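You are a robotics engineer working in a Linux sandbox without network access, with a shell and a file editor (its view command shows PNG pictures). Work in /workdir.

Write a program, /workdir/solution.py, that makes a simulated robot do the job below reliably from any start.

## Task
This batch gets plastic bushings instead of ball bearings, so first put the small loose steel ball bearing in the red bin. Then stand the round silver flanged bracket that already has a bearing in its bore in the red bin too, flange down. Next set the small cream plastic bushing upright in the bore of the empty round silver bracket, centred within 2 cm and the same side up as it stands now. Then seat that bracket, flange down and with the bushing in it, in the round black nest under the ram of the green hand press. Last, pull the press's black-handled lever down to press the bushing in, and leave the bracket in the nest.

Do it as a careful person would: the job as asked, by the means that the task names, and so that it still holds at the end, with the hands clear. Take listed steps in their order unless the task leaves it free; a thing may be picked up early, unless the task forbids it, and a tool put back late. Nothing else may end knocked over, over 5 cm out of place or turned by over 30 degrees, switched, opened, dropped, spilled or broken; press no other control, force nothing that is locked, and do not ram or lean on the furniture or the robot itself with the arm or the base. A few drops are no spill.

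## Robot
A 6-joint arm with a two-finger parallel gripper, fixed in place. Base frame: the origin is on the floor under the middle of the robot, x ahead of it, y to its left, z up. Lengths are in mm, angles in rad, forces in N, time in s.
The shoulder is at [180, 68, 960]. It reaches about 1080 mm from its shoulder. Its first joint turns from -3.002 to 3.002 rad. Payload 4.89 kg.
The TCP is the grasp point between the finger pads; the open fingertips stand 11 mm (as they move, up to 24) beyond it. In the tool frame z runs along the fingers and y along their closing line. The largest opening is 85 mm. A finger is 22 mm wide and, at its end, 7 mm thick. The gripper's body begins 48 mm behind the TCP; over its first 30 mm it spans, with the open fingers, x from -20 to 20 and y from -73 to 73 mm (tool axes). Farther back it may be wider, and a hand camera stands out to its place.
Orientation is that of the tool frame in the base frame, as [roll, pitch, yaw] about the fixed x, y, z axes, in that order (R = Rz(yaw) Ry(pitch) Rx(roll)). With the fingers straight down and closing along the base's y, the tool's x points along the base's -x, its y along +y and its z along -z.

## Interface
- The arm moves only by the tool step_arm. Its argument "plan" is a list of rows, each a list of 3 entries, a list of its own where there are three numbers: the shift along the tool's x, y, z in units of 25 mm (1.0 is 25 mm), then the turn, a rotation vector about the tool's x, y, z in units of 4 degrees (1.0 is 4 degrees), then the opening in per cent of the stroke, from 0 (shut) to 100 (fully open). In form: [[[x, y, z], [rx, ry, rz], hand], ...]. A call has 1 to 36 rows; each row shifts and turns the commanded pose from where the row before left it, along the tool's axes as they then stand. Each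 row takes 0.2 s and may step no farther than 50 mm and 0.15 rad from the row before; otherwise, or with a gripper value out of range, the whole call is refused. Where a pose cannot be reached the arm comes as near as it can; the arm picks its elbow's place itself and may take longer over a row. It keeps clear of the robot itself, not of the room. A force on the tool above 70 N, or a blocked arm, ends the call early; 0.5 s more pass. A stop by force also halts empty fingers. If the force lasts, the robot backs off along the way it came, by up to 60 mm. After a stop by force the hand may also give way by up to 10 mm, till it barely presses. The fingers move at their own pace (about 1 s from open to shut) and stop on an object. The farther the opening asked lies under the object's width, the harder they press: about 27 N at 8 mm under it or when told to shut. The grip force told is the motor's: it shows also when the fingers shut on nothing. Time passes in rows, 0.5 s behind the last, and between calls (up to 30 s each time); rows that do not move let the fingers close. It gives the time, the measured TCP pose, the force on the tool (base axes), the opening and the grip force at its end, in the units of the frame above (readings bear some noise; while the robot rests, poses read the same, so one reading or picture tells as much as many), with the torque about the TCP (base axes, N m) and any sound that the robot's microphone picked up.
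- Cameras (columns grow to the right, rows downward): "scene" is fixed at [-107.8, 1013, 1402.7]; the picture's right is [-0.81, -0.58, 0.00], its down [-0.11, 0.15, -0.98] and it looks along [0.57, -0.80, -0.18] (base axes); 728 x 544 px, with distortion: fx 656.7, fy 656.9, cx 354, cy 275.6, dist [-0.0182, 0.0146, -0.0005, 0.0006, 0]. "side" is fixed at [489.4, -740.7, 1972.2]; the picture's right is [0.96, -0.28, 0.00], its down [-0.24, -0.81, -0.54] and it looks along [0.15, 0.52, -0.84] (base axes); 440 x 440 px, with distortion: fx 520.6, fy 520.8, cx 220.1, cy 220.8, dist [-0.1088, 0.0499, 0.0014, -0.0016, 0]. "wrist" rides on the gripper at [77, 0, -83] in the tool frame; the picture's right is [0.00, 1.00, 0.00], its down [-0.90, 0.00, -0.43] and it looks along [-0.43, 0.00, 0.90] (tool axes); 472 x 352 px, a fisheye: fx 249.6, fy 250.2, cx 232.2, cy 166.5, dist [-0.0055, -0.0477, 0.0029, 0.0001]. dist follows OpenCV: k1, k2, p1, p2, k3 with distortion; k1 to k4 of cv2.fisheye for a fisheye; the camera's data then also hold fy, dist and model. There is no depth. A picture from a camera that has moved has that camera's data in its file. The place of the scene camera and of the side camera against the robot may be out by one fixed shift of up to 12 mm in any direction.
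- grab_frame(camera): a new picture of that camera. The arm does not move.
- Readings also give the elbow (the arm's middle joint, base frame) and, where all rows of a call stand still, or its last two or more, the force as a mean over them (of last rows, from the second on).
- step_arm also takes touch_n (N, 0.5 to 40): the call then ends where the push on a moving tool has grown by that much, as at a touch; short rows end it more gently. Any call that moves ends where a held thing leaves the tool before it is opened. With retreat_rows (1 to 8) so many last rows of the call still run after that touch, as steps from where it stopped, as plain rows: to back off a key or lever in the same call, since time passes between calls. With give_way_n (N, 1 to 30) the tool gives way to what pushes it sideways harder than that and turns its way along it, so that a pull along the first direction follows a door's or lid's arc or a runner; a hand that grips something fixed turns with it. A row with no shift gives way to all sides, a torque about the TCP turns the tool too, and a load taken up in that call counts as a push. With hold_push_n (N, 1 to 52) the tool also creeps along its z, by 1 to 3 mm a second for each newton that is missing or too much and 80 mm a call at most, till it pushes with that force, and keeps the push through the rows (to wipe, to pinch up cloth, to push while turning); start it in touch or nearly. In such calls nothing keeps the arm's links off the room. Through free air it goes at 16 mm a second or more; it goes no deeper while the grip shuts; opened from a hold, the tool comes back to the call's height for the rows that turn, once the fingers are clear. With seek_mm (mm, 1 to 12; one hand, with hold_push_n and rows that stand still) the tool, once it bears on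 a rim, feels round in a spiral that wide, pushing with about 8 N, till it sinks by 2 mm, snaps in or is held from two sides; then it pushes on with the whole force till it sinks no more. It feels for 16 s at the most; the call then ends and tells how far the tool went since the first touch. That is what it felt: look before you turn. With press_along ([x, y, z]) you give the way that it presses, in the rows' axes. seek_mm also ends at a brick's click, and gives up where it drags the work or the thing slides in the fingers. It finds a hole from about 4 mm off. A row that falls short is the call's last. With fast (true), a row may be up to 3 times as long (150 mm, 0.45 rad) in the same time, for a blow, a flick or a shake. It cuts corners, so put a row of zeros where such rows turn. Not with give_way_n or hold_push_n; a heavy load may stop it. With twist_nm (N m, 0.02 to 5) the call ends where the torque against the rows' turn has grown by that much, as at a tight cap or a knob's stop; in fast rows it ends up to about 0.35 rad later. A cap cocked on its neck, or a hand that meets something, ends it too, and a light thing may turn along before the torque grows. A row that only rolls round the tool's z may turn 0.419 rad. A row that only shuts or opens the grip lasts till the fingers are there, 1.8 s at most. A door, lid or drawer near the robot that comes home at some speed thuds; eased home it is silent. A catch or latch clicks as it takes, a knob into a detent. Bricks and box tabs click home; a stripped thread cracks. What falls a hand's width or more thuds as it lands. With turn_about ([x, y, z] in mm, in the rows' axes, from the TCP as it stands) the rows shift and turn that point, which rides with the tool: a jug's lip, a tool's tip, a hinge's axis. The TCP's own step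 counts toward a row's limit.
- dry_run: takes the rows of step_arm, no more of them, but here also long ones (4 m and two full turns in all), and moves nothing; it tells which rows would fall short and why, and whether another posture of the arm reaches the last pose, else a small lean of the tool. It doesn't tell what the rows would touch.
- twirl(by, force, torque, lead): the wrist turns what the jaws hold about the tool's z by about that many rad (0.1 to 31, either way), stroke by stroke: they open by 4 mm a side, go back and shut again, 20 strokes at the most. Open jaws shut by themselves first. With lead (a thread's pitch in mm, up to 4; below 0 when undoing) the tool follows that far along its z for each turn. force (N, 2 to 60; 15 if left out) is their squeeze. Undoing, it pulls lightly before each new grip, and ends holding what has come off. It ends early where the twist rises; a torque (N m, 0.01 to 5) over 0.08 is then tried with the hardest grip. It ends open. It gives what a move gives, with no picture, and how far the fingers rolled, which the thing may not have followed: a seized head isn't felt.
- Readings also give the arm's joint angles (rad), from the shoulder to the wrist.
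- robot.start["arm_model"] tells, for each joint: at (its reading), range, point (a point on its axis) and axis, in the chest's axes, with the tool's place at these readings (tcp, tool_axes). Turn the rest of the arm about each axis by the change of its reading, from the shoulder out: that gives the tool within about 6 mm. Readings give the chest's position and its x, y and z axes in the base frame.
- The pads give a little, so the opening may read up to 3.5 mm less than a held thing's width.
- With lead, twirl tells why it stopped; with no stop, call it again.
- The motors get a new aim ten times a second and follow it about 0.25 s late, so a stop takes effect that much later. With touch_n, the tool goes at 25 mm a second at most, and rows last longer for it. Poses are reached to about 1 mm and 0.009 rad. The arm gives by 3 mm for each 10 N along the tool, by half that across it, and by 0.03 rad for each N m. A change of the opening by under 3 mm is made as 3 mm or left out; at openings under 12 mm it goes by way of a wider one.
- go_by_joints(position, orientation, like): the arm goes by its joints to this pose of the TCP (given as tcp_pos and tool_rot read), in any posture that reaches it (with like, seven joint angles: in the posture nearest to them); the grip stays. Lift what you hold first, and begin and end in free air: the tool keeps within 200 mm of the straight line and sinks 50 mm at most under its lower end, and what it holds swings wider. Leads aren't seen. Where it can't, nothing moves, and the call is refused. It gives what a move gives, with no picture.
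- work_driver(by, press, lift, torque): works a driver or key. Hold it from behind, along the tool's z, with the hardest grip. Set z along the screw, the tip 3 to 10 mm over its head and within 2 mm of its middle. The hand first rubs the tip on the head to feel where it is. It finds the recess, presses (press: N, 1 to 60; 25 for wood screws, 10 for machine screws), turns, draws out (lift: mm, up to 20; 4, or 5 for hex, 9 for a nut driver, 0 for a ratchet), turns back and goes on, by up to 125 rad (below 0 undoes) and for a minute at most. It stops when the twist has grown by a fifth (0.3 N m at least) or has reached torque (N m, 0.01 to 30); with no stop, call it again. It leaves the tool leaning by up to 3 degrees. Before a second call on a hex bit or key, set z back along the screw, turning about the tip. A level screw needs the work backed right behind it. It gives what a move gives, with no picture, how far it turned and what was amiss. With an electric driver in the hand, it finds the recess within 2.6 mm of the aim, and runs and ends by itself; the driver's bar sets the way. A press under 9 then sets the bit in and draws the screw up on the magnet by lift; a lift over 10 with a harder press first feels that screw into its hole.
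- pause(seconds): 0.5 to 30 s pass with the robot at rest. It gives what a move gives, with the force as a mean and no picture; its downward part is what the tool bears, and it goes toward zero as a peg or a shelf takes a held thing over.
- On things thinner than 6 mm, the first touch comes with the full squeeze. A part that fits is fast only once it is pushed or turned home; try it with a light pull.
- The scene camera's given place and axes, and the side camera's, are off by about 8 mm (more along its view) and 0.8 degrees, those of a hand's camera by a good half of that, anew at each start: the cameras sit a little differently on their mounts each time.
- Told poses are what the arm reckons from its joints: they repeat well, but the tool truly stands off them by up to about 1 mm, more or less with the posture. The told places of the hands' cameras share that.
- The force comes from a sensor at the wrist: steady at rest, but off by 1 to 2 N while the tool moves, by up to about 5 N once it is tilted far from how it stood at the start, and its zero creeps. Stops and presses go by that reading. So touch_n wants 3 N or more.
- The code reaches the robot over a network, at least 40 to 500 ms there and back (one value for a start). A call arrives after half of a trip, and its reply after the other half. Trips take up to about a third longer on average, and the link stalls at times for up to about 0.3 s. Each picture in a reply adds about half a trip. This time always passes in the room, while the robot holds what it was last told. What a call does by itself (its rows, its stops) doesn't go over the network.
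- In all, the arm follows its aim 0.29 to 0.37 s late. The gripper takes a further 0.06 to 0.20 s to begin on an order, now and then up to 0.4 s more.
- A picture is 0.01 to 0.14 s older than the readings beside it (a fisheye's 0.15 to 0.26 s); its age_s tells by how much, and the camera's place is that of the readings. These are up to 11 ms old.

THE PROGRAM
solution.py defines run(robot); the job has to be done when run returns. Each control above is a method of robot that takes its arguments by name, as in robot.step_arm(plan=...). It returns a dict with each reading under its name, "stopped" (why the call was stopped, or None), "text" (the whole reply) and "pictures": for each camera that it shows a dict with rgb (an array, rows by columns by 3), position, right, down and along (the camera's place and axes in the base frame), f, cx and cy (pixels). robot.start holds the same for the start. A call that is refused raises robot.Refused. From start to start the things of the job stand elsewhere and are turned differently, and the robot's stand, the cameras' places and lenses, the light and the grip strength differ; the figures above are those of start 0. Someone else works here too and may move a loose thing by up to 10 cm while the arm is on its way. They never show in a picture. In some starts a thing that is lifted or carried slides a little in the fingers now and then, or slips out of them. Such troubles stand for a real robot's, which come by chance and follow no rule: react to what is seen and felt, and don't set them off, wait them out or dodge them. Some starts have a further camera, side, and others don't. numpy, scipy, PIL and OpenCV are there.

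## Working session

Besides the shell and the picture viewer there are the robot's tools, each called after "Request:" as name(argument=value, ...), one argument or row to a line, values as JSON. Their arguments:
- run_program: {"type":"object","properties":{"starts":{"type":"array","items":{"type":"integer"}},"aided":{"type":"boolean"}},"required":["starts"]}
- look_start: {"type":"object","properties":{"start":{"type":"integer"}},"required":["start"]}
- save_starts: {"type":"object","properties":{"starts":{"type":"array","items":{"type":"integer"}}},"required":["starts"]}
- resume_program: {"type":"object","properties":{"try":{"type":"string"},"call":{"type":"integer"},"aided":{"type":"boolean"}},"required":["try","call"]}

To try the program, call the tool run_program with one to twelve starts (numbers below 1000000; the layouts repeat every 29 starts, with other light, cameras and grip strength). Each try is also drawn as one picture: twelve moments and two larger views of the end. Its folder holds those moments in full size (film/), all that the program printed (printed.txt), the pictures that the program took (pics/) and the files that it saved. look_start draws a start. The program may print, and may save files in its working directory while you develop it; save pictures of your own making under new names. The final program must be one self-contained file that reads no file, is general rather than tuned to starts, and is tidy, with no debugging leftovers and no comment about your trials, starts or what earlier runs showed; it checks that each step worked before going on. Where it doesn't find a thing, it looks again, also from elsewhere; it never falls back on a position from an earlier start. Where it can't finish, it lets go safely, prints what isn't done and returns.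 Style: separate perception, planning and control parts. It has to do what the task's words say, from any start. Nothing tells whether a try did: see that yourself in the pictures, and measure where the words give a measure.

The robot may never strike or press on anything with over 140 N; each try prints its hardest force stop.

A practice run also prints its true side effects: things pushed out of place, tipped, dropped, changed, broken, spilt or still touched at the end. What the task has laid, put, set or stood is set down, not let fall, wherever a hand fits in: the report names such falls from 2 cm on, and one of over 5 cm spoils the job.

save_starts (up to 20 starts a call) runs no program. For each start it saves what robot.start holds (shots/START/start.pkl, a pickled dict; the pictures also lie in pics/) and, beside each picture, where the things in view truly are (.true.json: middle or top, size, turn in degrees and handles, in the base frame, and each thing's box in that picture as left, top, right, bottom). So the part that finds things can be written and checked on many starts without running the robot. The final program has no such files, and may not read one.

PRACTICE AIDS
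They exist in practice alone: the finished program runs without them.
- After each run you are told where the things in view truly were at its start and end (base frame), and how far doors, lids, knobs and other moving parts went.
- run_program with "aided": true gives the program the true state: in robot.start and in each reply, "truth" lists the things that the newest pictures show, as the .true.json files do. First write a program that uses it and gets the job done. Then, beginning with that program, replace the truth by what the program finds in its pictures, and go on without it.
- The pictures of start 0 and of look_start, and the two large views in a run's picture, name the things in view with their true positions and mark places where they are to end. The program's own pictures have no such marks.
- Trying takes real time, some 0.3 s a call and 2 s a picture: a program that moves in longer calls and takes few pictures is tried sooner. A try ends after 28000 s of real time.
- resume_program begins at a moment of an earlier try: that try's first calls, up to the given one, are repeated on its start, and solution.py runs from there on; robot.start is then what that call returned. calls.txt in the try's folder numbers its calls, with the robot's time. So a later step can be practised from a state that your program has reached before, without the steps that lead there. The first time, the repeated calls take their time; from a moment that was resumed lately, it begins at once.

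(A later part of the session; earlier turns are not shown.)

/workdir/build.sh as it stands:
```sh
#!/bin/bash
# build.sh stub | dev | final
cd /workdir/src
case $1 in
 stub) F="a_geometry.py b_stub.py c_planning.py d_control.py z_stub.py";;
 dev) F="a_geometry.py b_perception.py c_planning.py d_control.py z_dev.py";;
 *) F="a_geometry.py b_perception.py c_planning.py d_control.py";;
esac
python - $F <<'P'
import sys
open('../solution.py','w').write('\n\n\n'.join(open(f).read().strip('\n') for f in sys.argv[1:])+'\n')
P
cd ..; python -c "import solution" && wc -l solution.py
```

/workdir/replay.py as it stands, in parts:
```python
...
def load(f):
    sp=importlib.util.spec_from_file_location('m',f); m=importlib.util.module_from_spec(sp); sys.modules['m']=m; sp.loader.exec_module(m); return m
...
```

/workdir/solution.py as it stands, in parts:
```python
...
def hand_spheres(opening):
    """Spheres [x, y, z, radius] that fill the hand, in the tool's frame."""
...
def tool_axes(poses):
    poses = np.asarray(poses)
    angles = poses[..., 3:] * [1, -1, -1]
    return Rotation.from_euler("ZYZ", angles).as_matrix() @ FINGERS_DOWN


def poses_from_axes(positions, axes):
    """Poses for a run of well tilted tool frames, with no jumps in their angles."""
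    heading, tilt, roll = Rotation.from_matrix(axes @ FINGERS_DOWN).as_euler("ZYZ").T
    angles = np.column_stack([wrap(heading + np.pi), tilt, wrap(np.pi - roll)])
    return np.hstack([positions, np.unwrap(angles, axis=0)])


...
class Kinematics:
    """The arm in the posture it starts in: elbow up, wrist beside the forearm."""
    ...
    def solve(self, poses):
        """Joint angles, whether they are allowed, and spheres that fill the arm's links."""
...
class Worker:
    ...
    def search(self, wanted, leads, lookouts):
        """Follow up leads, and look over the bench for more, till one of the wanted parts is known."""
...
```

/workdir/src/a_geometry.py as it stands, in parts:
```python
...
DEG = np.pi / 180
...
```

Request:
run_program(
  starts=[144,148,149,151,152,153],
  aided=true,
)

```text
start 144: the program ran to its end; ended at 306 s after 115 calls; force stops 0; side effects: none; picture: runs/020_start144/film.png
truly, at the start (base frame, mm): ball bearing middle [839.0, -126.0, 754.0], turned 94.0 degrees; red reject bin middle [979.0, -35.0, 787.0], turned 164.0 degrees; loaded bearing bracket middle [826.0, -251.0, 758.0], turned -30.0 degrees; red reject bin top [979.0, -35.0, 753.0], turned 164.0 degrees; drive coupling middle [791.0, 61.0, 758.0], turned 168.0 degrees; bearing bracket middle [822.0, -29.0, 758.0], turned 12.0 degrees; line press nest top [790.0, -380.0, 800.0], turned -90.0 degrees; line press lever middle [849.0, -434.0, 1265.0], turned to -0.0 degrees (shut 0.0, open 100.0)
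truly, at the end (base frame, mm): ball bearing middle [934.0, -62.0, 758.0], turned 111.0 degrees; red reject bin middle [979.0, -36.0, 787.0], turned 164.0 degrees; loaded bearing bracket middle [1013.0, -62.0, 762.0], turned -128.0 degrees; red reject bin top [979.0, -36.0, 753.0], turned 164.0 degrees; drive coupling middle [791.0, 61.0, 758.0], turned 168.0 degrees; bearing bracket middle [822.0, -29.0, 758.0], turned 12.0 degrees; line press nest top [790.0, -380.0, 800.0], turned -90.0 degrees; line press lever middle [849.0, -434.0, 1265.0], turned to -0.0 degrees (shut 0.0, open 100.0); ball bearing middle [1013.0, -62.0, 772.0], slid to 0.0 (shut 0.0, open 6.0); mains plug middle [1209.0, 64.0, 756.0], turned 10.0 degrees; mains cord middle [1245.0, 118.0, 745.0]; corded motor unit middle [1319.0, 129.0, 768.0], turned -170.0 degrees; line press ram middle [790.0, -380.0, 1025.0], slid to 0.0 (shut 0.0, open 40.0); corded motor unit middle [1301.0, -380.0, 768.0], turned -175.0 degrees
truly, parts that move: line press lever turns from 0 (shut) to 100 (open) degrees: -0 at the start, -0 to -0 on the way, -0 at the end; line press ram slides from 0 (shut) to 40 (open) mm: 0 at the start, 0 to 0 on the way, 0 at the end; ball bearing slides from 0 (shut) to 6 (open) mm: 0 at the start, 0 to 0 on the way, 0 at the end; power meter power switch turns from 0 (shut) to 50 (open) degrees: -0 at the start, -0 to -0 on the way, -0 at the end
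Trying to stand the loaded bracket in the bin: forced drop.
stopped after the step under test

start 148: the program ran to its end; ended at 396 s after 139 calls; force stops 0; side effects: none; picture: runs/020_start148/film.png
truly, at the start (base frame, mm): ball bearing middle [679.0, -59.0, 754.0], turned -69.0 degrees; red reject bin middle [896.0, 113.0, 787.0], turned -55.0 degrees; loaded bearing bracket middle [858.0, -222.0, 758.0], turned 84.0 degrees; red reject bin top [896.0, 113.0, 753.0], turned -55.0 degrees; drive coupling middle [710.0, 198.0, 758.0], turned 76.0 degrees; bearing bracket middle [940.0, -205.0, 758.0], turned 111.0 degrees; line press nest top [740.0, -380.0, 800.0], turned -90.0 degrees; line press lever middle [799.0, -434.0, 1265.0], turned to -0.0 degrees (shut 0.0, open 100.0)
truly, at the end (base frame, mm): ball bearing middle [866.0, 121.0, 758.0], turned -52.0 degrees; red reject bin middle [896.0, 113.0, 787.0], turned -55.0 degrees; loaded bearing bracket middle [920.0, 103.0, 762.0], turned 42.0 degrees; red reject bin top [896.0, 113.0, 753.0], turned -55.0 degrees; drive coupling middle [710.0, 198.0, 758.0], turned 76.0 degrees; bearing bracket middle [940.0, -205.0, 758.0], turned 111.0 degrees; line press nest top [740.0, -380.0, 800.0], turned -90.0 degrees; line press lever middle [799.0, -434.0, 1265.0], turned to -0.0 degrees (shut 0.0, open 100.0); ball bearing middle [920.0, 103.0, 772.0], slid to 0.0 (shut 0.0, open 6.0); mains plug middle [1159.0, 64.0, 756.0], turned 10.0 degrees; mains cord middle [1195.0, 118.0, 745.0]; corded motor unit middle [1269.0, 129.0, 768.0], turned -170.0 degrees
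truly, parts that move: line press lever turns from 0 (shut) to 100 (open) degrees: -0 at the start, -0 to -0 on the way, -0 at the end; line press ram slides from 0 (shut) to 40 (open) mm: 0 at the start, 0 to 0 on the way, 0 at the end; ball bearing slides from 0 (shut) to 6 (open) mm: 0 at the start, 0 to 0 on the way, 0 at the end; voltage source power switch turns from 0 (shut) to 50 (open) degrees: -0 at the start, -0 to -0 on the way, -0 at the end; power meter power switch turns from 0 (shut) to 50 (open) degrees: -0 at the start, -0 to -0 on the way, -0 at the end
Trying to stand the loaded bracket in the bin: forced drop.
stopped after the step under test

start 149: the program ran to its end; ended at 256 s after 107 calls; force stops 0; side effects: none; picture: runs/020_start149/film.png
truly, at the start (base frame, mm): ball bearing middle [787.0, -244.0, 754.0], turned 163.0 degrees; red reject bin middle [923.0, 33.0, 787.0], turned 17.0 degrees; loaded bearing bracket middle [719.0, -247.0, 758.0], turned -2.0 degrees; red reject bin top [923.0, 33.0, 753.0], turned 17.0 degrees; drive coupling middle [748.0, 68.0, 758.0], turned -82.0 degrees; bearing bracket middle [854.0, -251.0, 758.0], turned 141.0 degrees; line press nest top [790.0, -380.0, 800.0], turned -90.0 degrees; line press lever middle [849.0, -434.0, 1265.0], turned to -0.0 degrees (shut 0.0, open 100.0)
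truly, at the end (base frame, mm): ball bearing middle [941.0, 61.0, 758.0], turned -176.0 degrees; red reject bin middle [923.0, 33.0, 787.0], turned 17.0 degrees; loaded bearing bracket middle [906.0, 15.0, 762.0], turned -5.0 degrees; red reject bin top [923.0, 33.0, 753.0], turned 17.0 degrees; drive coupling middle [748.0, 68.0, 758.0], turned -82.0 degrees; bearing bracket middle [854.0, -251.0, 758.0], turned 141.0 degrees; line press nest top [790.0, -380.0, 800.0], turned -90.0 degrees; line press lever middle [849.0, -434.0, 1265.0], turned to -0.0 degrees (shut 0.0, open 100.0); ball bearing middle [906.0, 15.0, 772.0], slid to 0.0 (shut 0.0, open 6.0); mains plug middle [1209.0, 64.0, 756.0], turned 10.0 degrees; mains cord middle [1245.0, 118.0, 745.0]; corded motor unit middle [1319.0, 129.0, 768.0], turned -170.0 degrees; line press ram middle [790.0, -380.0, 1025.0], slid to 0.0 (shut 0.0, open 40.0)
truly, parts that move: line press lever turns from 0 (shut) to 100 (open) degrees: -0 at the start, -0 to -0 on the way, -0 at the end; line press ram slides from 0 (shut) to 40 (open) mm: 0 at the start, 0 to 0 on the way, 0 at the end; ball bearing slides from 0 (shut) to 6 (open) mm: 0 at the start, 0 to 0 on the way, 0 at the end; voltage source power switch turns from 0 (shut) to 50 (open) degrees: -0 at the start, -0 to -0 on the way, -0 at the end; power meter power switch turns from 0 (shut) to 50 (open) degrees: -0 at the start, -0 to -0 on the way, -0 at the end
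Trying to stand the loaded bracket in the bin: forced drop.
stopped after the step under test

start 151: the program ran to its end; ended at 504 s after 174 calls; force stops 0; side effects: none; picture: runs/020_start151/film.png
truly, at the start (base frame, mm): ball bearing middle [711.0, -199.0, 754.0], turned -40.0 degrees; red reject bin middle [925.0, -25.0, 787.0], turned -61.0 degrees; loaded bearing bracket middle [971.0, -320.0, 758.0], turned -173.0 degrees; red reject bin top [925.0, -25.0, 753.0], turned -61.0 degrees; drive coupling middle [780.0, -306.0, 758.0], turned -131.0 degrees; bearing bracket middle [770.0, -220.0, 758.0], turned 163.0 degrees; line press nest top [790.0, -430.0, 800.0], turned -90.0 degrees; line press lever middle [849.0, -484.0, 1265.0], turned to -0.0 degrees (shut 0.0, open 100.0)
truly, at the end (base frame, mm): ball bearing middle [919.0, -56.0, 758.0], turned -18.0 degrees; red reject bin middle [926.0, -25.0, 787.0], turned -61.0 degrees; loaded bearing bracket middle [929.0, -1.0, 762.0], turned -55.0 degrees; red reject bin top [926.0, -25.0, 753.0], turned -61.0 degrees; drive coupling middle [780.0, -306.0, 758.0], turned -131.0 degrees; bearing bracket middle [770.0, -220.0, 758.0], turned 163.0 degrees; line press nest top [790.0, -430.0, 800.0], turned -90.0 degrees; line press lever middle [849.0, -484.0, 1265.0], turned to -0.0 degrees (shut 0.0, open 100.0); ball bearing middle [929.0, -1.0, 772.0], slid to 0.0 (shut 0.0, open 6.0); mains plug middle [1209.0, 14.0, 756.0], turned 10.0 degrees; mains cord middle [1244.0, 69.0, 745.0]; corded motor unit middle [1319.0, 80.0, 768.0], turned -170.0 degrees
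truly, parts that move: line press lever turns from 0 (shut) to 100 (open) degrees: -0 at the start, -0 to -0 on the way, -0 at the end; line press ram slides from 0 (shut) to 40 (open) mm: 0 at the start, 0 to 0 on the way, 0 at the end; ball bearing slides from 0 (shut) to 6 (open) mm: 0 at the start, 0 to 0 on the way, 0 at the end; voltage source power switch turns from 0 (shut) to 50 (open) degrees: -0 at the start, -0 to -0 on the way, -0 at the end
Trying to stand the loaded bracket in the bin: forced drop.
Trying to stand the loaded bracket in the bin: the hand had no room to take the loaded bracket.
stopped after the step under test

start 152: the program ran to its end; ended at 409 s after 150 calls; force stops 0; side effects: line bracket tipped; line bracket was dropped, not set down; picture: runs/020_start152/film.png
truly, at the start (base frame, mm): ball bearing middle [742.0, -98.0, 754.0], turned 41.0 degrees; red reject bin middle [909.0, 26.0, 787.0], turned -103.0 degrees; loaded bearing bracket middle [673.0, -173.0, 758.0], turned -101.0 degrees; red reject bin top [909.0, 26.0, 753.0], turned -103.0 degrees; drive coupling middle [861.0, 167.0, 758.0], turned 85.0 degrees; bearing bracket middle [900.0, -204.0, 758.0], turned -175.0 degrees; line press nest top [740.0, -380.0, 800.0], turned -90.0 degrees; line press lever middle [799.0, -434.0, 1265.0], turned to -0.0 degrees (shut 0.0, open 100.0)
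truly, at the end (base frame, mm): ball bearing middle [885.0, -29.0, 758.0], turned 60.0 degrees; red reject bin middle [858.0, -49.0, 787.0], turned -102.0 degrees; loaded bearing bracket middle [840.0, -77.0, 771.0], turned -93.0 degrees; red reject bin top [858.0, -49.0, 753.0], turned -102.0 degrees; drive coupling middle [861.0, 167.0, 758.0], turned 85.0 degrees; bearing bracket middle [900.0, -204.0, 758.0], turned -175.0 degrees; line press nest top [740.0, -380.0, 800.0], turned -90.0 degrees; line press lever middle [799.0, -434.0, 1265.0], turned to -0.0 degrees (shut 0.0, open 100.0); line press ram middle [740.0, -380.0, 1025.0], slid to 0.0 (shut 0.0, open 40.0)
truly, parts that move: line press lever turns from 0 (shut) to 100 (open) degrees: -0 at the start, -0 to -0 on the way, -0 at the end; line press ram slides from 0 (shut) to 40 (open) mm: 0 at the start, 0 to 0 on the way, 0 at the end; ball bearing slides from 0 (shut) to 6 (open) mm: 0 at the start, 0 to 0 on the way, 0 at the end; voltage source power switch turns from 0 (shut) to 50 (open) degrees: -0 at the start, -0 to -0 on the way, -0 at the end; power meter power switch turns from 0 (shut) to 50 (open) degrees: -0 at the start, -0 to -0 on the way, -0 at the end
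Trying to stand the loaded bracket in the bin: forced drop.
Trying to stand the loaded bracket in the bin: the hand had no room to take the loaded bracket.
Trying to stand the loaded bracket in the bin: the hand had no room to take the loaded bracket.
Trying to stand the loaded bracket in the bin: the hand met something.
Not done: stand the loaded bracket in the bin; set the bushing in the empty bracket; seat the bracket in the nest; press the bushing in.

start 153: the program ran to its end; ended at 354 s after 144 calls; force stops 0; side effects: line bracket tipped; line bracket is still touched; picture: runs/020_start153/film.png
truly, at the start (base frame, mm): ball bearing middle [661.0, -61.0, 754.0], turned 77.0 degrees; red reject bin middle [946.0, -190.0, 787.0], turned -102.0 degrees; loaded bearing bracket middle [726.0, -198.0, 758.0], turned -29.0 degrees; red reject bin top [946.0, -190.0, 753.0], turned -102.0 degrees; drive coupling middle [661.0, -134.0, 758.0], turned 152.0 degrees; bearing bracket middle [812.0, -51.0, 758.0], turned 26.0 degrees; line press nest top [740.0, -380.0, 800.0], turned -90.0 degrees; line press lever middle [799.0, -434.0, 1265.0], turned to -0.0 degrees (shut 0.0, open 100.0)
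truly, at the end (base frame, mm): ball bearing middle [930.0, -163.0, 758.0], turned 75.0 degrees; red reject bin middle [947.0, -191.0, 787.0], turned -102.0 degrees; loaded bearing bracket middle [830.0, 32.0, 871.0], turned -154.0 degrees; red reject bin top [947.0, -191.0, 753.0], turned -102.0 degrees; drive coupling middle [661.0, -134.0, 758.0], turned 152.0 degrees; bearing bracket middle [812.0, -51.0, 758.0], turned 26.0 degrees; line press nest top [740.0, -380.0, 800.0], turned -90.0 degrees; line press lever middle [799.0, -434.0, 1265.0], turned to -0.0 degrees (shut 0.0, open 100.0); ball bearing middle [835.0, 23.0, 872.0], slid to 0.0 (shut 0.0, open 6.0); mains plug middle [1159.0, 64.0, 756.0], turned 10.0 degrees; mains cord middle [1194.0, 119.0, 745.0]
truly, parts that move: line press lever turns from 0 (shut) to 100 (open) degrees: -0 at the start, -0 to -0 on the way, -0 at the end; line press ram slides from 0 (shut) to 40 (open) mm: 0 at the start, 0 to 0 on the way, 0 at the end; ball bearing slides from 0 (shut) to 6 (open) mm: 0 at the start, 0 to 0 on the way, 0 at the end; voltage source power switch turns from 0 (shut) to 50 (open) degrees: -0 at the start, -0 to -0 on the way, -0 at the end; power meter power switch turns from 0 (shut) to 50 (open) degrees: -0 at the start, -0 to -0 on the way, -0 at the end
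Trying to put the ball bearing in the bin: the fingers missed the ball bearing.
Trying to stand the loaded bracket in the bin: forced drop.
Trying to stand the loaded bracket in the bin: no free way was found.
Trying to stand the loaded bracket in the bin: the arm fell short.
Trying to stand the loaded bracket in the bin: the arm fell short.
The hand could not withdraw: the arm fell short.
Not done: stand the loaded bracket in the bin; set the bushing in the empty bracket; seat the bracket in the nest; press the bushing in.
```

```bash
cd /workdir; for s in 144 148 149 151 152 153; do echo == $s; grep -E "FORCED|LIE|TURN|NUDGE|rim grip|TROUBLE|STOP|DONE" runs/020_start$s/notes.txt | cut -c1-200; done; cat lg.py
```

```text
== 144
56 FORCED loaded bracket bin -60
56 TROUBLE forced drop
64 p19 LIE loaded bracket 3 100 (0, 0.9, [1.8, -1.7]) true 0 [207. 317. 762.] True
71 p22 LIE loaded bracket 3 0 (0, 0.96, [0.8, -0.7]) true 0 [207. 317. 762.] True
88 DONE
== 148
54 FORCED loaded bracket bin -69
54 TROUBLE forced drop
62 p19 LIE loaded bracket 3 100 (125, 0.66, [-0.1, 0.8, ('TILT', 124)]) true 124 [174. 445. 771.] True
72 p22 LIE loaded bracket 3 0 (125, 0.68, [-0.6, 0.2, ('TILT', 124)]) true 124 [174. 445. 771.] True
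72 TURN (26, -68, -32)
78 rim grip 45.9
91 p25 LIE loaded bracket 3 100 (0, 0.88, [-0.2, 1.1]) true 0 [ 51. 295. 758.] False
109 DONE
== 149
56 FORCED loaded bracket bin 59
56 TROUBLE forced drop
65 p20 LIE loaded bracket 3 100 (0, 1.0, [-0.3, -0.8]) true 0 [108. 383. 762.] True
82 DONE
== 151
54 FORCED loaded bracket bin -69
54 TROUBLE forced drop
63 p19 LIE loaded bracket 3 100 None true 128 [180. 374. 771.] True
70 p22 LIE loaded bracket 3 100 (125, 0.75, [-0.3, -0.8, ('TILT', 128)]) true 128 [180. 374. 771.] True
78 p25 LIE loaded bracket 3 0 (125, 0.68, [-0.3, -0.7, ('TILT', 128)]) true 128 [180. 374. 771.] True
78 TURN None
78 NUDGE loaded bracket [ 12. -21.  22.] tilt 15 shift [-30.  52.   0.]
84 TROUBLE the hand had no room to take the loaded bracket
91 p28 LIE loaded bracket 3 100 (180, 0.91, [-1.3, 1.2, ('TILT', 180)]) true 180 [189. 399. 768.] True
99 p31 LIE loaded bracket 3 0 (160, 0.75, [0.1, 0.7, ('TILT', 180)]) true 180 [189. 399. 768.] True
99 TURN (42, -72, -86)
104 rim grip 47.2
117 p34 LIE loaded bracket 3 100 (0, 0.86, [-0.2, -0.2]) true 0 [ 50. 611. 758.] False
135 DONE
== 152
54 FORCED loaded bracket bin 59
54 TROUBLE forced drop
63 p19 LIE loaded bracket 3 100 (125, 0.86, [-1.0, -1.8, ('TILT', 124)]) true 124 [148. 283. 771.] True
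70 p22 LIE loaded bracket 3 0 (125, 0.81, [-0.8, -0.7, ('TILT', 124)]) true 124 [148. 283. 771.] True
70 TURN None
70 NUDGE loaded bracket [-0.  0. 22.] tilt 8 shift [-39.  10.   0.]
76 TROUBLE the hand had no room to take the loaded bracket
83 p25 LIE loaded bracket 3 100 (125, 0.65, [0.9, -0.3, ('TILT', 124)]) true 124 [109. 291. 771.] True
93 p28 LIE loaded bracket 3 0 (125, 0.77, [-0.9, -0.2, ('TILT', 125)]) true 125 [110. 291. 771.] True
93 TURN None
93 NUDGE loaded bracket [  6. -23.  22.] tilt 0 shift [-5. 19.  0.]
98 TROUBLE the hand had no room to take the loaded bracket
105 p31 LIE loaded bracket 3 100 (125, 0.75, [0.2, 0.2, ('TILT', 124)]) true 124 [100. 303. 771.] True
115 TROUBLE the hand met something
== 153
32 TROUBLE the fingers missed the ball bearing
68 FORCED loaded bracket bin -50
68 TROUBLE forced drop
77 p23 LIE loaded bracket 3 100 (140, 1.15, [-0.4, -0.5, ('TILT', 124)]) true 124 [243. 145. 771.] True
84 p26 LIE loaded bracket 3 0 (125, 1.41, [-0.0, -0.2, ('TILT', 124)]) true 124 [243. 145. 771.] True
84 TURN (-22, -67, -80)
85 TROUBLE no free way was found
91 p29 LIE loaded bracket 3 100 (140, 1.19, [-0.4, -0.5, ('TILT', 124)]) true 124 [243. 145. 771.] True
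98 p32 LIE loaded bracket 3 0 (125, 1.41, [-0.0, -0.2, ('TILT', 124)]) true 124 [243. 145. 771.] True
98 TURN (-22, -67, -80)
103 rim grip 47.6
105 TROUBLE the arm fell short
108 TROUBLE the arm fell short
import pickle,sys,numpy as np
from scipy.spatial.transform import Rotation as Rot
np.set_printoptions(suppress=True,precision=1,linewidth=170)
def show(run,name,a,b):
    L=pickle.load(open(f'runs/{run}/log.pkl','rb'))
    for k,(r,n,t) in list(enumerate(L))[a:b]:
        T=[x for x in r.get('truth',[]) if x['name']==name and 'moves' not in x]
        s=''
        if T: s=str(T[0]['centre'])+' tilt %s'%T[0]['tilt']+' inhand '+str(Rot.from_euler('xyz',r['tool_rot']).as_matrix().T@(np.array(T[0]['centre'])-r['tcp_pos']))
        print(k,r['t'],n,t,r['tcp_pos'],r['gripper_width'],r['ft_force'],s,(r['stopped'] or '')[:45])
if __name__=='__main__': show(sys.argv[1],sys.argv[2],int(sys.argv[3]),int(sys.argv[4]))
```

```bash
cd /workdir && python - <<'E'
import pickle,numpy as np
np.set_printoptions(suppress=True,precision=2,linewidth=200)
for run,a,b in (('020_start153',98,115),('020_start152',104,119)):
    L=pickle.load(open(f'runs/{run}/log.pkl','rb'))
    for k,(r,n,t) in list(enumerate(L))[a:b]:
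        print(k,r['t'],n,t,r['tcp_pos'],r['tool_rot'],r['gripper_width'],r['ft_force'],r['joint angles'],r['where'][-40:],(r['stopped'] or '')[:45])
    print()
s=pickle.load(open('runs/020_start153/start.pkl','rb')); print(s['arm_model']['range'])
E
tail -22 runs/020_start153/calls.txt | cut -c1-250
```

```text
98 319.1 36 None [899.0, -157.6, 891.1] [3.136, -0.056, -2.218] 62.0 [-0.3, 0.2, 0.2] [-0.328, 1.018, 0.0, 0.677, 1.672, 1.621, -1.251] e/stand_up/reach_over/travel/follow/send 
99 324.0 20 None [970.3, -227.1, 882.9] [3.138, -0.384, -0.66] 62.0 [0.9, 0.2, 0.3] [-0.358, 1.066, 0.0, 0.747, 2.18, 1.686, -2.861] e/stand_up/reach_over/travel/follow/send 
100 329.5 23 7.0 [970.5, -227.3, 785.6] [3.138, -0.384, -0.66] 62.0 [0.4, -0.3, 0.1] [-0.358, 1.169, 0.0, 0.798, 2.335, 1.686, -2.861] bin/locate/stand_up/approach/follow/send 
101 331.9 1 None [970.5, -227.3, 785.7] [3.138, -0.384, -0.66] 47.6 [0.6, -0.3, 0.1] [-0.358, 1.169, 0.0, 0.798, 2.335, 1.684, -2.861] in/locate/stand_up/grip/set_opening/send 
102 334.0 6 None [969.9, -227.2, 799.4] [3.138, -0.384, -0.66] 47.6 [0.7, -0.2, -0.5] [-0.358, 1.152, 0.0, 0.798, 2.316, 1.684, -2.861] in/locate/stand_up/grip/rise/follow/send 
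103 339.4 28 None [797.7, 95.6, 873.4] [-3.14, -1.131, -1.154] 47.6 [0.2, -0.6, 0.6] [0.239, 0.904, 0.0, 1.468, 2.737, 2.669, -1.974] te/stand_up/set_aside/travel/follow/send 
104 341.9 8 None [821.4, 48.2, 872.3] [3.133, -1.024, -1.063] 47.6 [0.3, -0.7, 0.4] [0.141, 0.885, 0.0, 1.485, 2.89, 2.499, -2.197] te/stand_up/set_aside/travel/follow/send 
105 343.3 2 None [821.4, 48.3, 872.3] [3.133, -1.024, -1.063] 47.6 [0.0, -0.2, 0.3] [0.141, 0.885, 0.0, 1.485, 2.89, 2.499, -2.196] tend_held_part/follow/send 
106 345.1 12 None [805.3, 82.2, 872.0] [3.131, -1.101, -1.25] 47.6 [0.5, -0.3, 0.4] [0.218, 0.902, 0.0, 1.393, 2.475, 2.663, -1.777] d_held_part/set_aside/travel/follow/send 
107 347.7 8 None [822.0, 47.2, 872.9] [-3.14, -1.026, -1.077] 47.6 [0.6, -0.1, 0.2] [0.141, 0.885, 0.0, 1.484, 2.892, 2.501, -2.192] d_held_part/set_aside/travel/follow/send 
108 349.0 2 None [821.9, 47.4, 872.6] [-3.14, -1.026, -1.077] 47.6 [0.4, -0.2, 0.1] [0.141, 0.885, 0.0, 1.484, 2.892, 2.503, -2.19] withdraw/tend_held_part/follow/send 
109 351.0 11 None [795.6, 96.0, 872.7] [-3.138, -1.136, -1.152] 47.6 [0.7, -0.7, 0.7] [0.241, 0.906, 0.0, 1.475, 2.752, 2.674, -1.979] d_held_part/set_aside/travel/follow/send 
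110 353.7 8 None [820.0, 51.5, 872.6] [-3.131, -1.033, -1.086] 47.6 [0.3, -0.5, 0.0] [0.148, 0.887, 0.0, 1.487, 2.894, 2.512, -2.182] d_held_part/set_aside/travel/follow/send 

104 367.9 2 None [856.0, -80.4, 870.4] [-3.14, 0.004, -0.704] 0.0 [0.0, -0.1, 0.4] [-0.271, 0.848, 0.0, 1.056, 1.902, 1.567, -2.709] /find_fallen/examine/look/shot/shot/send 
105 375.4 23 None [875.2, -73.8, 851.4] [-3.14, 0.002, -3.054] 0.0 [0.1, 0.1, 0.6] [-0.255, 0.913, 0.0, 0.986, 1.901, 1.573, -0.34] len/examine/go_to_see/travel/follow/send 
106 377.8 8 7.0 [875.2, -73.7, 826.0] [-3.14, 0.0, -3.054] 0.0 [-0.1, -0.6, 0.5] [-0.255, 0.937, 0.0, 1.009, 1.948, 1.573, -0.342] ne/go_to_see/travel/approach/follow/send 
107 379.0 2 None [875.2, -73.7, 826.1] [-3.14, 0.0, -3.054] 0.0 [-0.2, -0.5, 0.6] [-0.255, 0.937, 0.0, 1.009, 1.948, 1.573, -0.342] /find_fallen/examine/look/shot/shot/send 
108 384.4 21 None [838.1, -86.4, 848.4] [3.141, 0.0, 1.398] 0.0 [-0.1, -0.1, 0.7] [-0.283, 0.826, 0.0, 1.159, 1.984, 1.571, 1.461] len/examine/go_to_see/travel/follow/send 
109 387.2 10 7.0 [838.6, -86.3, 817.4] [3.141, 0.0, 1.398] 0.0 [0.5, -0.5, 2.8] [-0.283, 0.86, 0.0, 1.182, 2.042, 1.571, 1.461] ne/go_to_see/travel/approach/follow/send 
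110 388.4 2 None [838.6, -86.3, 817.4] [3.141, 0.0, 1.398] 0.0 [0.3, -0.6, 3.0] [-0.283, 0.86, 0.0, 1.182, 2.042, 1.571, 1.461] /find_fallen/examine/look/shot/shot/send 
111 396.7 36 None [851.5, -86.6, 851.6] [-3.14, 0.003, -0.939] 0.0 [0.1, 0.1, 0.4] [-0.279, 0.855, 0.0, 1.093, 1.946, 1.567, -2.482] len/examine/go_to_see/travel/follow/send 
112 398.3 4 None [851.6, -86.6, 851.8] [-3.14, 0.003, -0.697] 0.0 [-0.1, -0.3, 0.6] [-0.279, 0.855, 0.0, 1.093, 1.944, 1.567, -2.724] len/examine/go_to_see/travel/follow/send 
113 401.1 13 7.0 [852.3, -86.3, 817.8] [-3.14, 0.005, -0.697] 0.0 [0.1, 0.1, 1.4] [-0.279, 0.894, 0.0, 1.114, 2.004, 1.567, -2.724] ne/go_to_see/travel/approach/follow/send stopped in row 11: the force on the tool chan
114 403.4 7 None [851.3, -86.1, 850.2] [-3.138, -0.003, -0.697] 0.0 [-0.2, 0.1, 0.4] [-0.278, 0.853, 0.0, 1.105, 1.963, 1.569, -2.723] ne/go_to_see/travel/approach/follow/send 
115 409.0 24 None [537.7, -177.3, 1168.1] [-3.14, 0.002, -3.141] 0.0 [0.3, -0.7, 0.3] [-0.621, 0.0, 0.0, 1.508, 1.508, 1.571, -0.621] withdraw/travel/follow/send 

[[-2.96706, 2.96706], [-1.65806, 1.95477], [0.0, 0.0], [0.03491, 2.86234], [-1.15192, 4.76475], [-2.96706, 2.96706], [-3.05433, 3.05433]]
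123 296.4 s step_arm
124 297.8 s step_arm
125 298.1 s grab_frame
126 300.9 s step_arm
127 302.3 s step_arm
128 302.6 s grab_frame
129 304.9 s step_arm
130 306.3 s step_arm
131 306.6 s grab_frame
132 319.1 s step_arm
133 324.0 s step_arm
134 329.5 s step_arm
135 331.9 s step_arm
136 334.0 s step_arm
137 339.4 s step_arm
138 341.9 s step_arm
139 343.3 s step_arm
140 345.1 s step_arm
141 347.7 s step_arm
142 349.0 s step_arm
143 351.0 s step_arm
144 353.7 s step_arm
```

View /workdir/runs/020_start153/film.png

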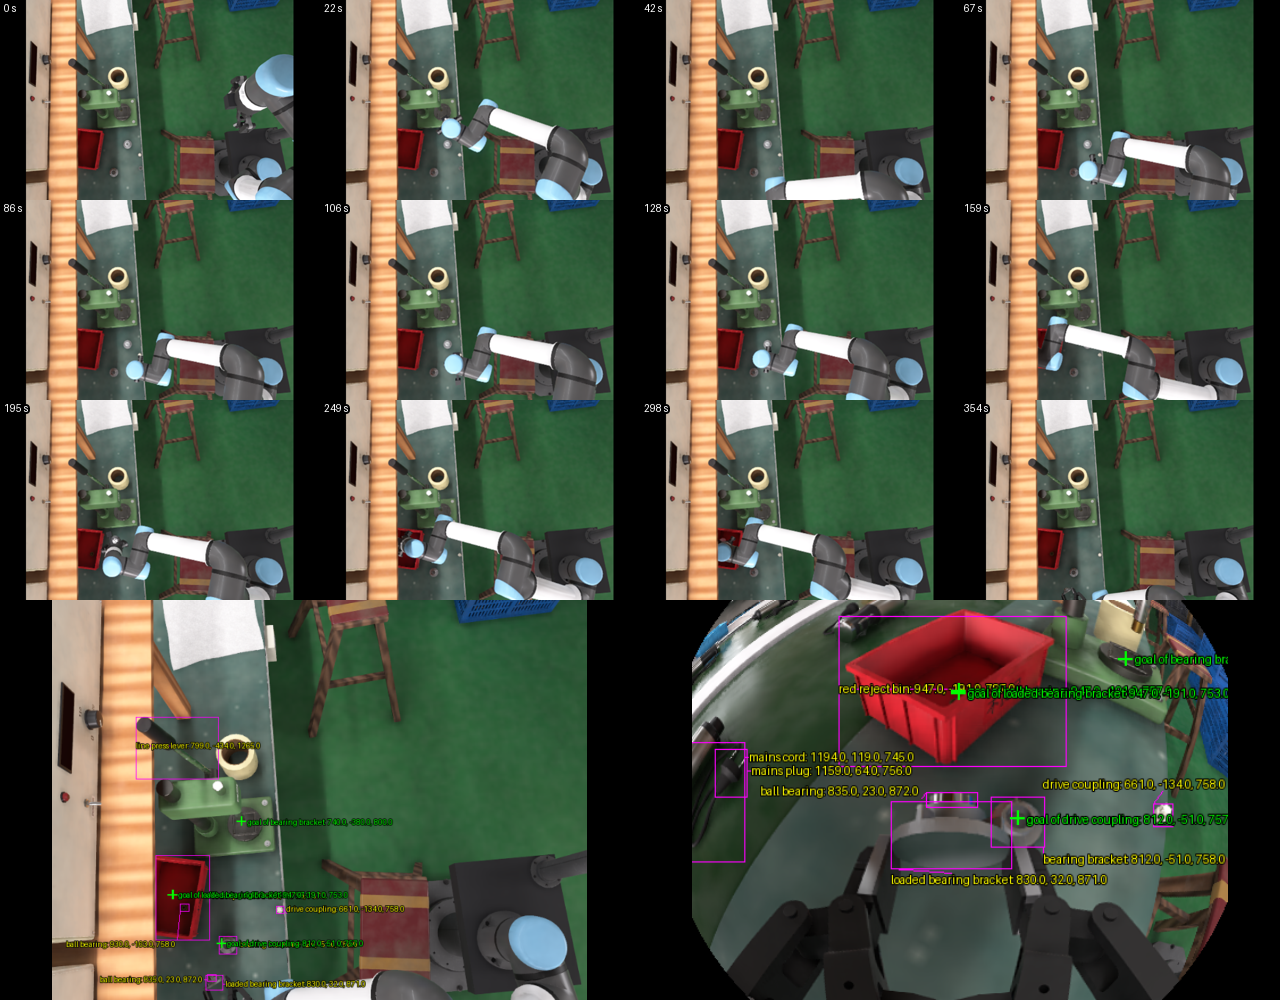

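```bash
cd /workdir && cat src/a_geometry.py src/c_planning.py | sed 's/^HAND_CAMERA.*//' > solution.py && cat >> solution.py <<'E'

import pickle
def run(robot):
    s=robot.start; m=s['arm_model']; q0=np.array(s['joint angles'])
    print(q0, s['tcp_pos'], list(s.keys()))
    def fk(q):
        R=np.eye(3); t=np.zeros(3)
        for a,at,p,ax in zip(q,m['at'],m['point'],m['axis']):
            r=Rotation.from_rotvec((a-at)*np.array(ax,float)).as_matrix(); p=np.array(p,float)
            t=t+R@(p-r@p); R=R@r
        return R@np.array(m['tcp'])+t+np.array(s['chest position']), R@np.array(m['tool_axes']).T
    P,A=np.array(s['tcp_pos']),Rotation.from_euler('xyz',s['tool_rot']).as_matrix()
    print(fk(q0)[0]-P, Rotation.from_matrix(A.T@fk(q0)[1]).magnitude())
    def rows(qs):
        p,a=fk(q0); out=[]
        for q in qs:
            p2,a2=fk(q); out.append([(a.T@(p2-p)/25).tolist(),(Rotation.from_matrix(a.T@a2).as_rotvec()/(4*DEG)).tolist(),0]); p,a=p2,a2
        return out
    first=True
    for q5 in (2.7,2.4,2.0,1.57,1.0,0.5):
        for q6 in (-2.2,0,1.57):
            a=q0.copy(); a[4]=2.0; b=a.copy(); b[5]=q5; b[6]=q6; c=b.copy(); c[4]=4.0
            qs=[*np.linspace(q0,a,4)[1:],*np.linspace(a,b,13)[1:],*np.linspace(b,c,21)[1:]]
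            r=robot.dry_run(plan=rows(qs))
            if first: print({k:v for k,v in r.items() if k!='pictures'}); first=False
            print(q5,q6,r['text'][:330])
E
python -c "import solution"
```

```text
(no output)
```

Request:
resume_program(
  try="020_start153",
  call=137,
  aided=true,
)

```text
start 153: the program ran to its end; ended at 345 s after 18 calls; force stops 0; side effects: line bracket tipped; line bracket is still touched; picture: runs/021_start153/film.png
truly, at the start (base frame, mm): ball bearing middle [661.0, -61.0, 754.0], turned 77.0 degrees; red reject bin middle [946.0, -190.0, 787.0], turned -102.0 degrees; loaded bearing bracket middle [726.0, -198.0, 758.0], turned -29.0 degrees; red reject bin top [946.0, -190.0, 753.0], turned -102.0 degrees; drive coupling middle [661.0, -134.0, 758.0], turned 152.0 degrees; bearing bracket middle [812.0, -51.0, 758.0], turned 26.0 degrees; line press nest top [740.0, -380.0, 800.0], turned -90.0 degrees; line press lever middle [799.0, -434.0, 1265.0], turned to -0.0 degrees (shut 0.0, open 100.0)
truly, at the end (base frame, mm): ball bearing middle [930.0, -163.0, 758.0], turned 75.0 degrees; red reject bin middle [947.0, -191.0, 787.0], turned -102.0 degrees; loaded bearing bracket middle [806.0, 75.0, 874.0], turned -162.0 degrees; red reject bin top [947.0, -191.0, 753.0], turned -102.0 degrees; drive coupling middle [661.0, -134.0, 758.0], turned 152.0 degrees; bearing bracket middle [812.0, -51.0, 758.0], turned 26.0 degrees; line press nest top [740.0, -380.0, 800.0], turned -90.0 degrees; line press lever middle [799.0, -434.0, 1265.0], turned to -0.0 degrees (shut 0.0, open 100.0); ball bearing middle [810.0, 66.0, 875.0], slid to 0.0 (shut 0.0, open 6.0); mains plug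 middle [1159.0, 64.0, 756.0], turned 10.0 degrees; mains cord middle [1194.0, 119.0, 745.0]
truly, parts that move: line press lever turns from 0 (shut) to 100 (open) degrees: -0 at the start, -0 to -0 on the way, -0 at the end; line press ram slides from 0 (shut) to 40 (open) mm: 0 at the start, 0 to 0 on the way, 0 at the end; ball bearing slides from 0 (shut) to 6 (open) mm: 0 at the start, 0 to 0 on the way, 0 at the end; voltage source power switch turns from 0 (shut) to 50 (open) degrees: -0 at the start, -0 to -0 on the way, -0 at the end; power meter power switch turns from 0 (shut) to 50 (open) degrees: -0 at the start, -0 to -0 on the way, -0 at the end
16, 17, 18, 19, 20, 21, 22, 23, 24, 25, 26, 27, 28, 29, 30, 31, 32, 33, 34, 35 (row 1: the arm would meet the robot's body; short by 27.0 mm and 0.192 rad; another posture of the arm reaches the last pose)
2.0 -2.2 would fall short: row 1, 2, 3 (row 1: the arm would meet the robot's body; short by 27.0 mm and 0.192 rad; another posture of the arm reaches the last pose)
2.0 0 would fall short: row 1, 2, 3, 4, 5, 6, 7, 8, 9, 10, 11, 12, 13, 14, 15, 16, 17, 18, 19 (row 1: the arm would meet the robot's body; short by 27.0 mm and 0.192 rad; another posture of the arm reaches the last pose)
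2.0 1.57 would fall short: row 1, 2, 3, 4, 5, 6, 7, 8, 9, 10, 11, 12, 13, 14, 15, 16, 17, 18, 19, 20, 21, 22, 23, 24, 25, 26, 27, 28, 29, 30, 31, 32, 33, 34, 35 (row 1: the arm would meet the robot's body; short by 27.0 mm and 0.192 rad; another posture of the arm reaches the last pose)
1.57 -2.2 would fall short: row 1, 2, 3 (row 1: the arm would meet the robot's body; short by 27.0 mm and 0.192 rad; another posture of the arm reaches the last pose)
1.57 0 would fall short: row 1, 2, 3, 4 (row 1: the arm would meet the robot's body; short by 27.0 mm and 0.192 rad; another posture of the arm reaches the last pose)
1.57 1.57 would fall short: row 1, 2, 3, 4, 5, 6, 7, 8, 9, 10, 11, 12, 13, 14, 15, 16, 17, 18, 19, 20, 21, 22, 23, 24, 25, 26, 27, 28, 29, 30, 31, 32, 33, 34, 35 (row 1: the arm would meet the robot's body; short by 27.0 mm and 0.192 rad; another posture of the arm reaches the last pose)
1.0 -2.2 would fall short: row 1, 2, 3 (row 1: the arm would meet the robot's body; short by 27.0 mm and 0.192 rad; another posture of the arm reaches the last pose)
1.0 0 would fall short: row 1, 2, 3 (row 1: the arm would meet the robot's body; short by 27.0 mm and 0.192 rad; another posture of the arm reaches the last pose)
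1.0 1.57 would fall short: row 1, 2, 3, 4 (row 1: the arm would meet the robot's body; short by 27.0 mm and 0.192 rad; another posture of the arm reaches the last pose)
0.5 -2.2 would fall short: row 1, 2, 3 (row 1: the arm would meet the robot's body; short by 27.0 mm and 0.192 rad; another posture of the arm reaches the last pose)
0.5 0 would fall short: row 1, 2, 3 (row 1: the arm would meet the robot's body; short by 27.0 mm and 0.192 rad; another posture of the arm reaches the last pose)
0.5 1.57 would fall short: row 1, 2, 3, 4 (row 1: the arm would meet the robot's body; short by 27.0 mm and 0.192 rad; another posture of the arm reaches the last pose)
```

```bash
cd /workdir && cat src/a_geometry.py src/c_planning.py > solution.py && cat >> solution.py <<'E'

import pickle,re
def run(robot):
    s=robot.start; m=s['arm_model']; q0=np.array(s['joint angles'])
    def fk(q):
        R=np.eye(3); t=np.zeros(3)
        for a,at,p,ax in zip(q,m['at'],m['point'],m['axis']):
            r=Rotation.from_rotvec((a-at)*np.array(ax,float)).as_matrix(); p=np.array(p,float)
            t=t+R@(p-r@p); R=R@r
        return R@np.array(m['tcp'])+t+np.array(s['chest position']), R@np.array(m['tool_axes']).T
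    def rows(qs):
        p,a=fk(q0); out=[]
        for q in qs:
            p2,a2=fk(q); out.append([(a.T@(p2-p)/25).tolist(),(Rotation.from_matrix(a.T@a2).as_rotvec()/(4*DEG)).tolist(),100]); p,a=p2,a2
        return out
    res=[]
    for q5 in (2.75,2.5,2.2,1.9,1.57,1.2,0.8,0.45):
        for q6 in np.arange(-3,3.01,0.5):
            a=q0.copy(); a[1]=0.5; a[3]=1.2; a[4]=1.2; a[5]=1.57; a[6]=q6; b=a.copy(); b[5]=q5; c=b.copy(); c[4]=3.6
            qs=np.array([*np.linspace(q0,a,8)[1:],*np.linspace(a,b,6)[1:],*np.linspace(b,c,25)[1:]])
            try: t=robot.dry_run(plan=rows(qs))['text']
            except robot.Refused as e: t='REFUSED '+str(e)
            k=re.search(r'row (\d+)',t)
            res.append((q5,q6,qs,t,[fk(q) for q in qs]))
    pickle.dump((s,res),open('res.pkl','wb'))
E
python -c "import solution"
```

```text
(no output)
```

Request:
run_program(
  starts=[153],
  aided=true,
)

```text
start 153: the program ran to its end; ended at 33 s after 104 calls; force stops 0; side effects: none; picture: runs/022_start153/film.png
truly, at the start (base frame, mm): ball bearing middle [661.0, -61.0, 754.0], turned 77.0 degrees; red reject bin middle [946.0, -190.0, 787.0], turned -102.0 degrees; loaded bearing bracket middle [726.0, -198.0, 758.0], turned -29.0 degrees; red reject bin top [946.0, -190.0, 753.0], turned -102.0 degrees; drive coupling middle [661.0, -134.0, 758.0], turned 152.0 degrees; bearing bracket middle [812.0, -51.0, 758.0], turned 26.0 degrees; line press nest top [740.0, -380.0, 800.0], turned -90.0 degrees; line press lever middle [799.0, -434.0, 1265.0], turned to -0.0 degrees (shut 0.0, open 100.0)
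truly, at the end (base frame, mm): ball bearing middle [661.0, -61.0, 754.0], turned 77.0 degrees; red reject bin middle [946.0, -190.0, 787.0], turned -102.0 degrees; loaded bearing bracket middle [726.0, -198.0, 758.0], turned -29.0 degrees; red reject bin top [946.0, -190.0, 753.0], turned -102.0 degrees; drive coupling middle [661.0, -134.0, 758.0], turned 152.0 degrees; bearing bracket middle [812.0, -51.0, 758.0], turned 26.0 degrees; line press nest top [740.0, -380.0, 800.0], turned -90.0 degrees; line press lever middle [799.0, -434.0, 1265.0], turned to -0.0 degrees (shut 0.0, open 100.0)
truly, parts that move: line press lever turns from 0 (shut) to 100 (open) degrees: -0 at the start, -0 to -0 on the way, -0 at the end
```

```bash
cd /workdir && ./build.sh final >/dev/null && python - <<'E'
import pickle,re,numpy as np,collections
from solution import *
np.set_printoptions(suppress=True,precision=2,linewidth=200)
s,res=pickle.load(open('runs/022_start153/res.pkl','rb'))
K=Kinematics(s)
print(collections.Counter(re.sub(r'[\d.]+','#',r[3].split('(')[-1]) for r in res))
tab={}
for q5,q6,qs,t,fk in res:
    k=re.search(r'row (\d+)',t)
    if not k: tab.setdefault(q5,[]).append('   ---    '); continue
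    k=int(k.group(1))-1
    P=np.array([f[0] for f in fk]); A=np.array([f[1] for f in fk])
    poses=poses_from_axes(P[k:k+1],A[k:k+1])
    j,al,links,rad=K.solve(poses); sp=hand_spheres(85)
    hand=(poses[:,None,:3]+sp[:,:3]@tool_axes(poses).transpose(0,2,1))
    cur=np.linalg.norm(hand[:,::6,None]-links[:,None,:13],axis=3).min()-80
    full=(np.linalg.norm(hand[:,:,None]-links[:,None,:15],axis=3)-sp[None,:,3,None]).min()
    tab.setdefault(q5,[]).append('%4.2f %3d %3d'%(qs[k,4],cur,full)+('' if k>11 else '*'))
for q5,v in tab.items(): print(q5,'|'.join(v))
E
```

```text
Counter({'every row is in reach': 98, "row #: the arm would meet the robot's body; short by # mm and # rad; no clear posture reaches the last pose from here; it does with the tool turned by [#, -#, #] rad about the base axes)": 3, "row #: the arm would meet the robot's body; short by # mm and # rad; another posture of the arm reaches the last pose)": 2, "row #: the arm would meet the robot's body; short by # mm and # rad; no clear posture reaches the last pose from here; it does with the tool turned by [-#, #, -#] rad about the base axes)": 1})
2.75    ---    |1.20  50  43*|1.20  31  41*|1.20  34  57*|   ---    |   ---    |   ---    |1.20  64  48*|1.20  43  41*|1.20  33  51*|   ---    |   ---    |   ---    
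2.5    ---    |   ---    |   ---    |   ---    |   ---    |   ---    |   ---    |   ---    |   ---    |   ---    |   ---    |   ---    |   ---    
2.2    ---    |   ---    |   ---    |   ---    |   ---    |   ---    |   ---    |   ---    |   ---    |   ---    |   ---    |   ---    |   ---    
1.9    ---    |   ---    |   ---    |   ---    |   ---    |   ---    |   ---    |   ---    |   ---    |   ---    |   ---    |   ---    |   ---    
1.57    ---    |   ---    |   ---    |   ---    |   ---    |   ---    |   ---    |   ---    |   ---    |   ---    |   ---    |   ---    |   ---    
1.2    ---    |   ---    |   ---    |   ---    |   ---    |   ---    |   ---    |   ---    |   ---    |   ---    |   ---    |   ---    |   ---    
0.8    ---    |   ---    |   ---    |   ---    |   ---    |   ---    |   ---    |   ---    |   ---    |   ---    |   ---    |   ---    |   ---    
0.45    ---    |   ---    |   ---    |   ---    |   ---    |   ---    |   ---    |   ---    |   ---    |   ---    |   ---    |   ---    |   ---    
```

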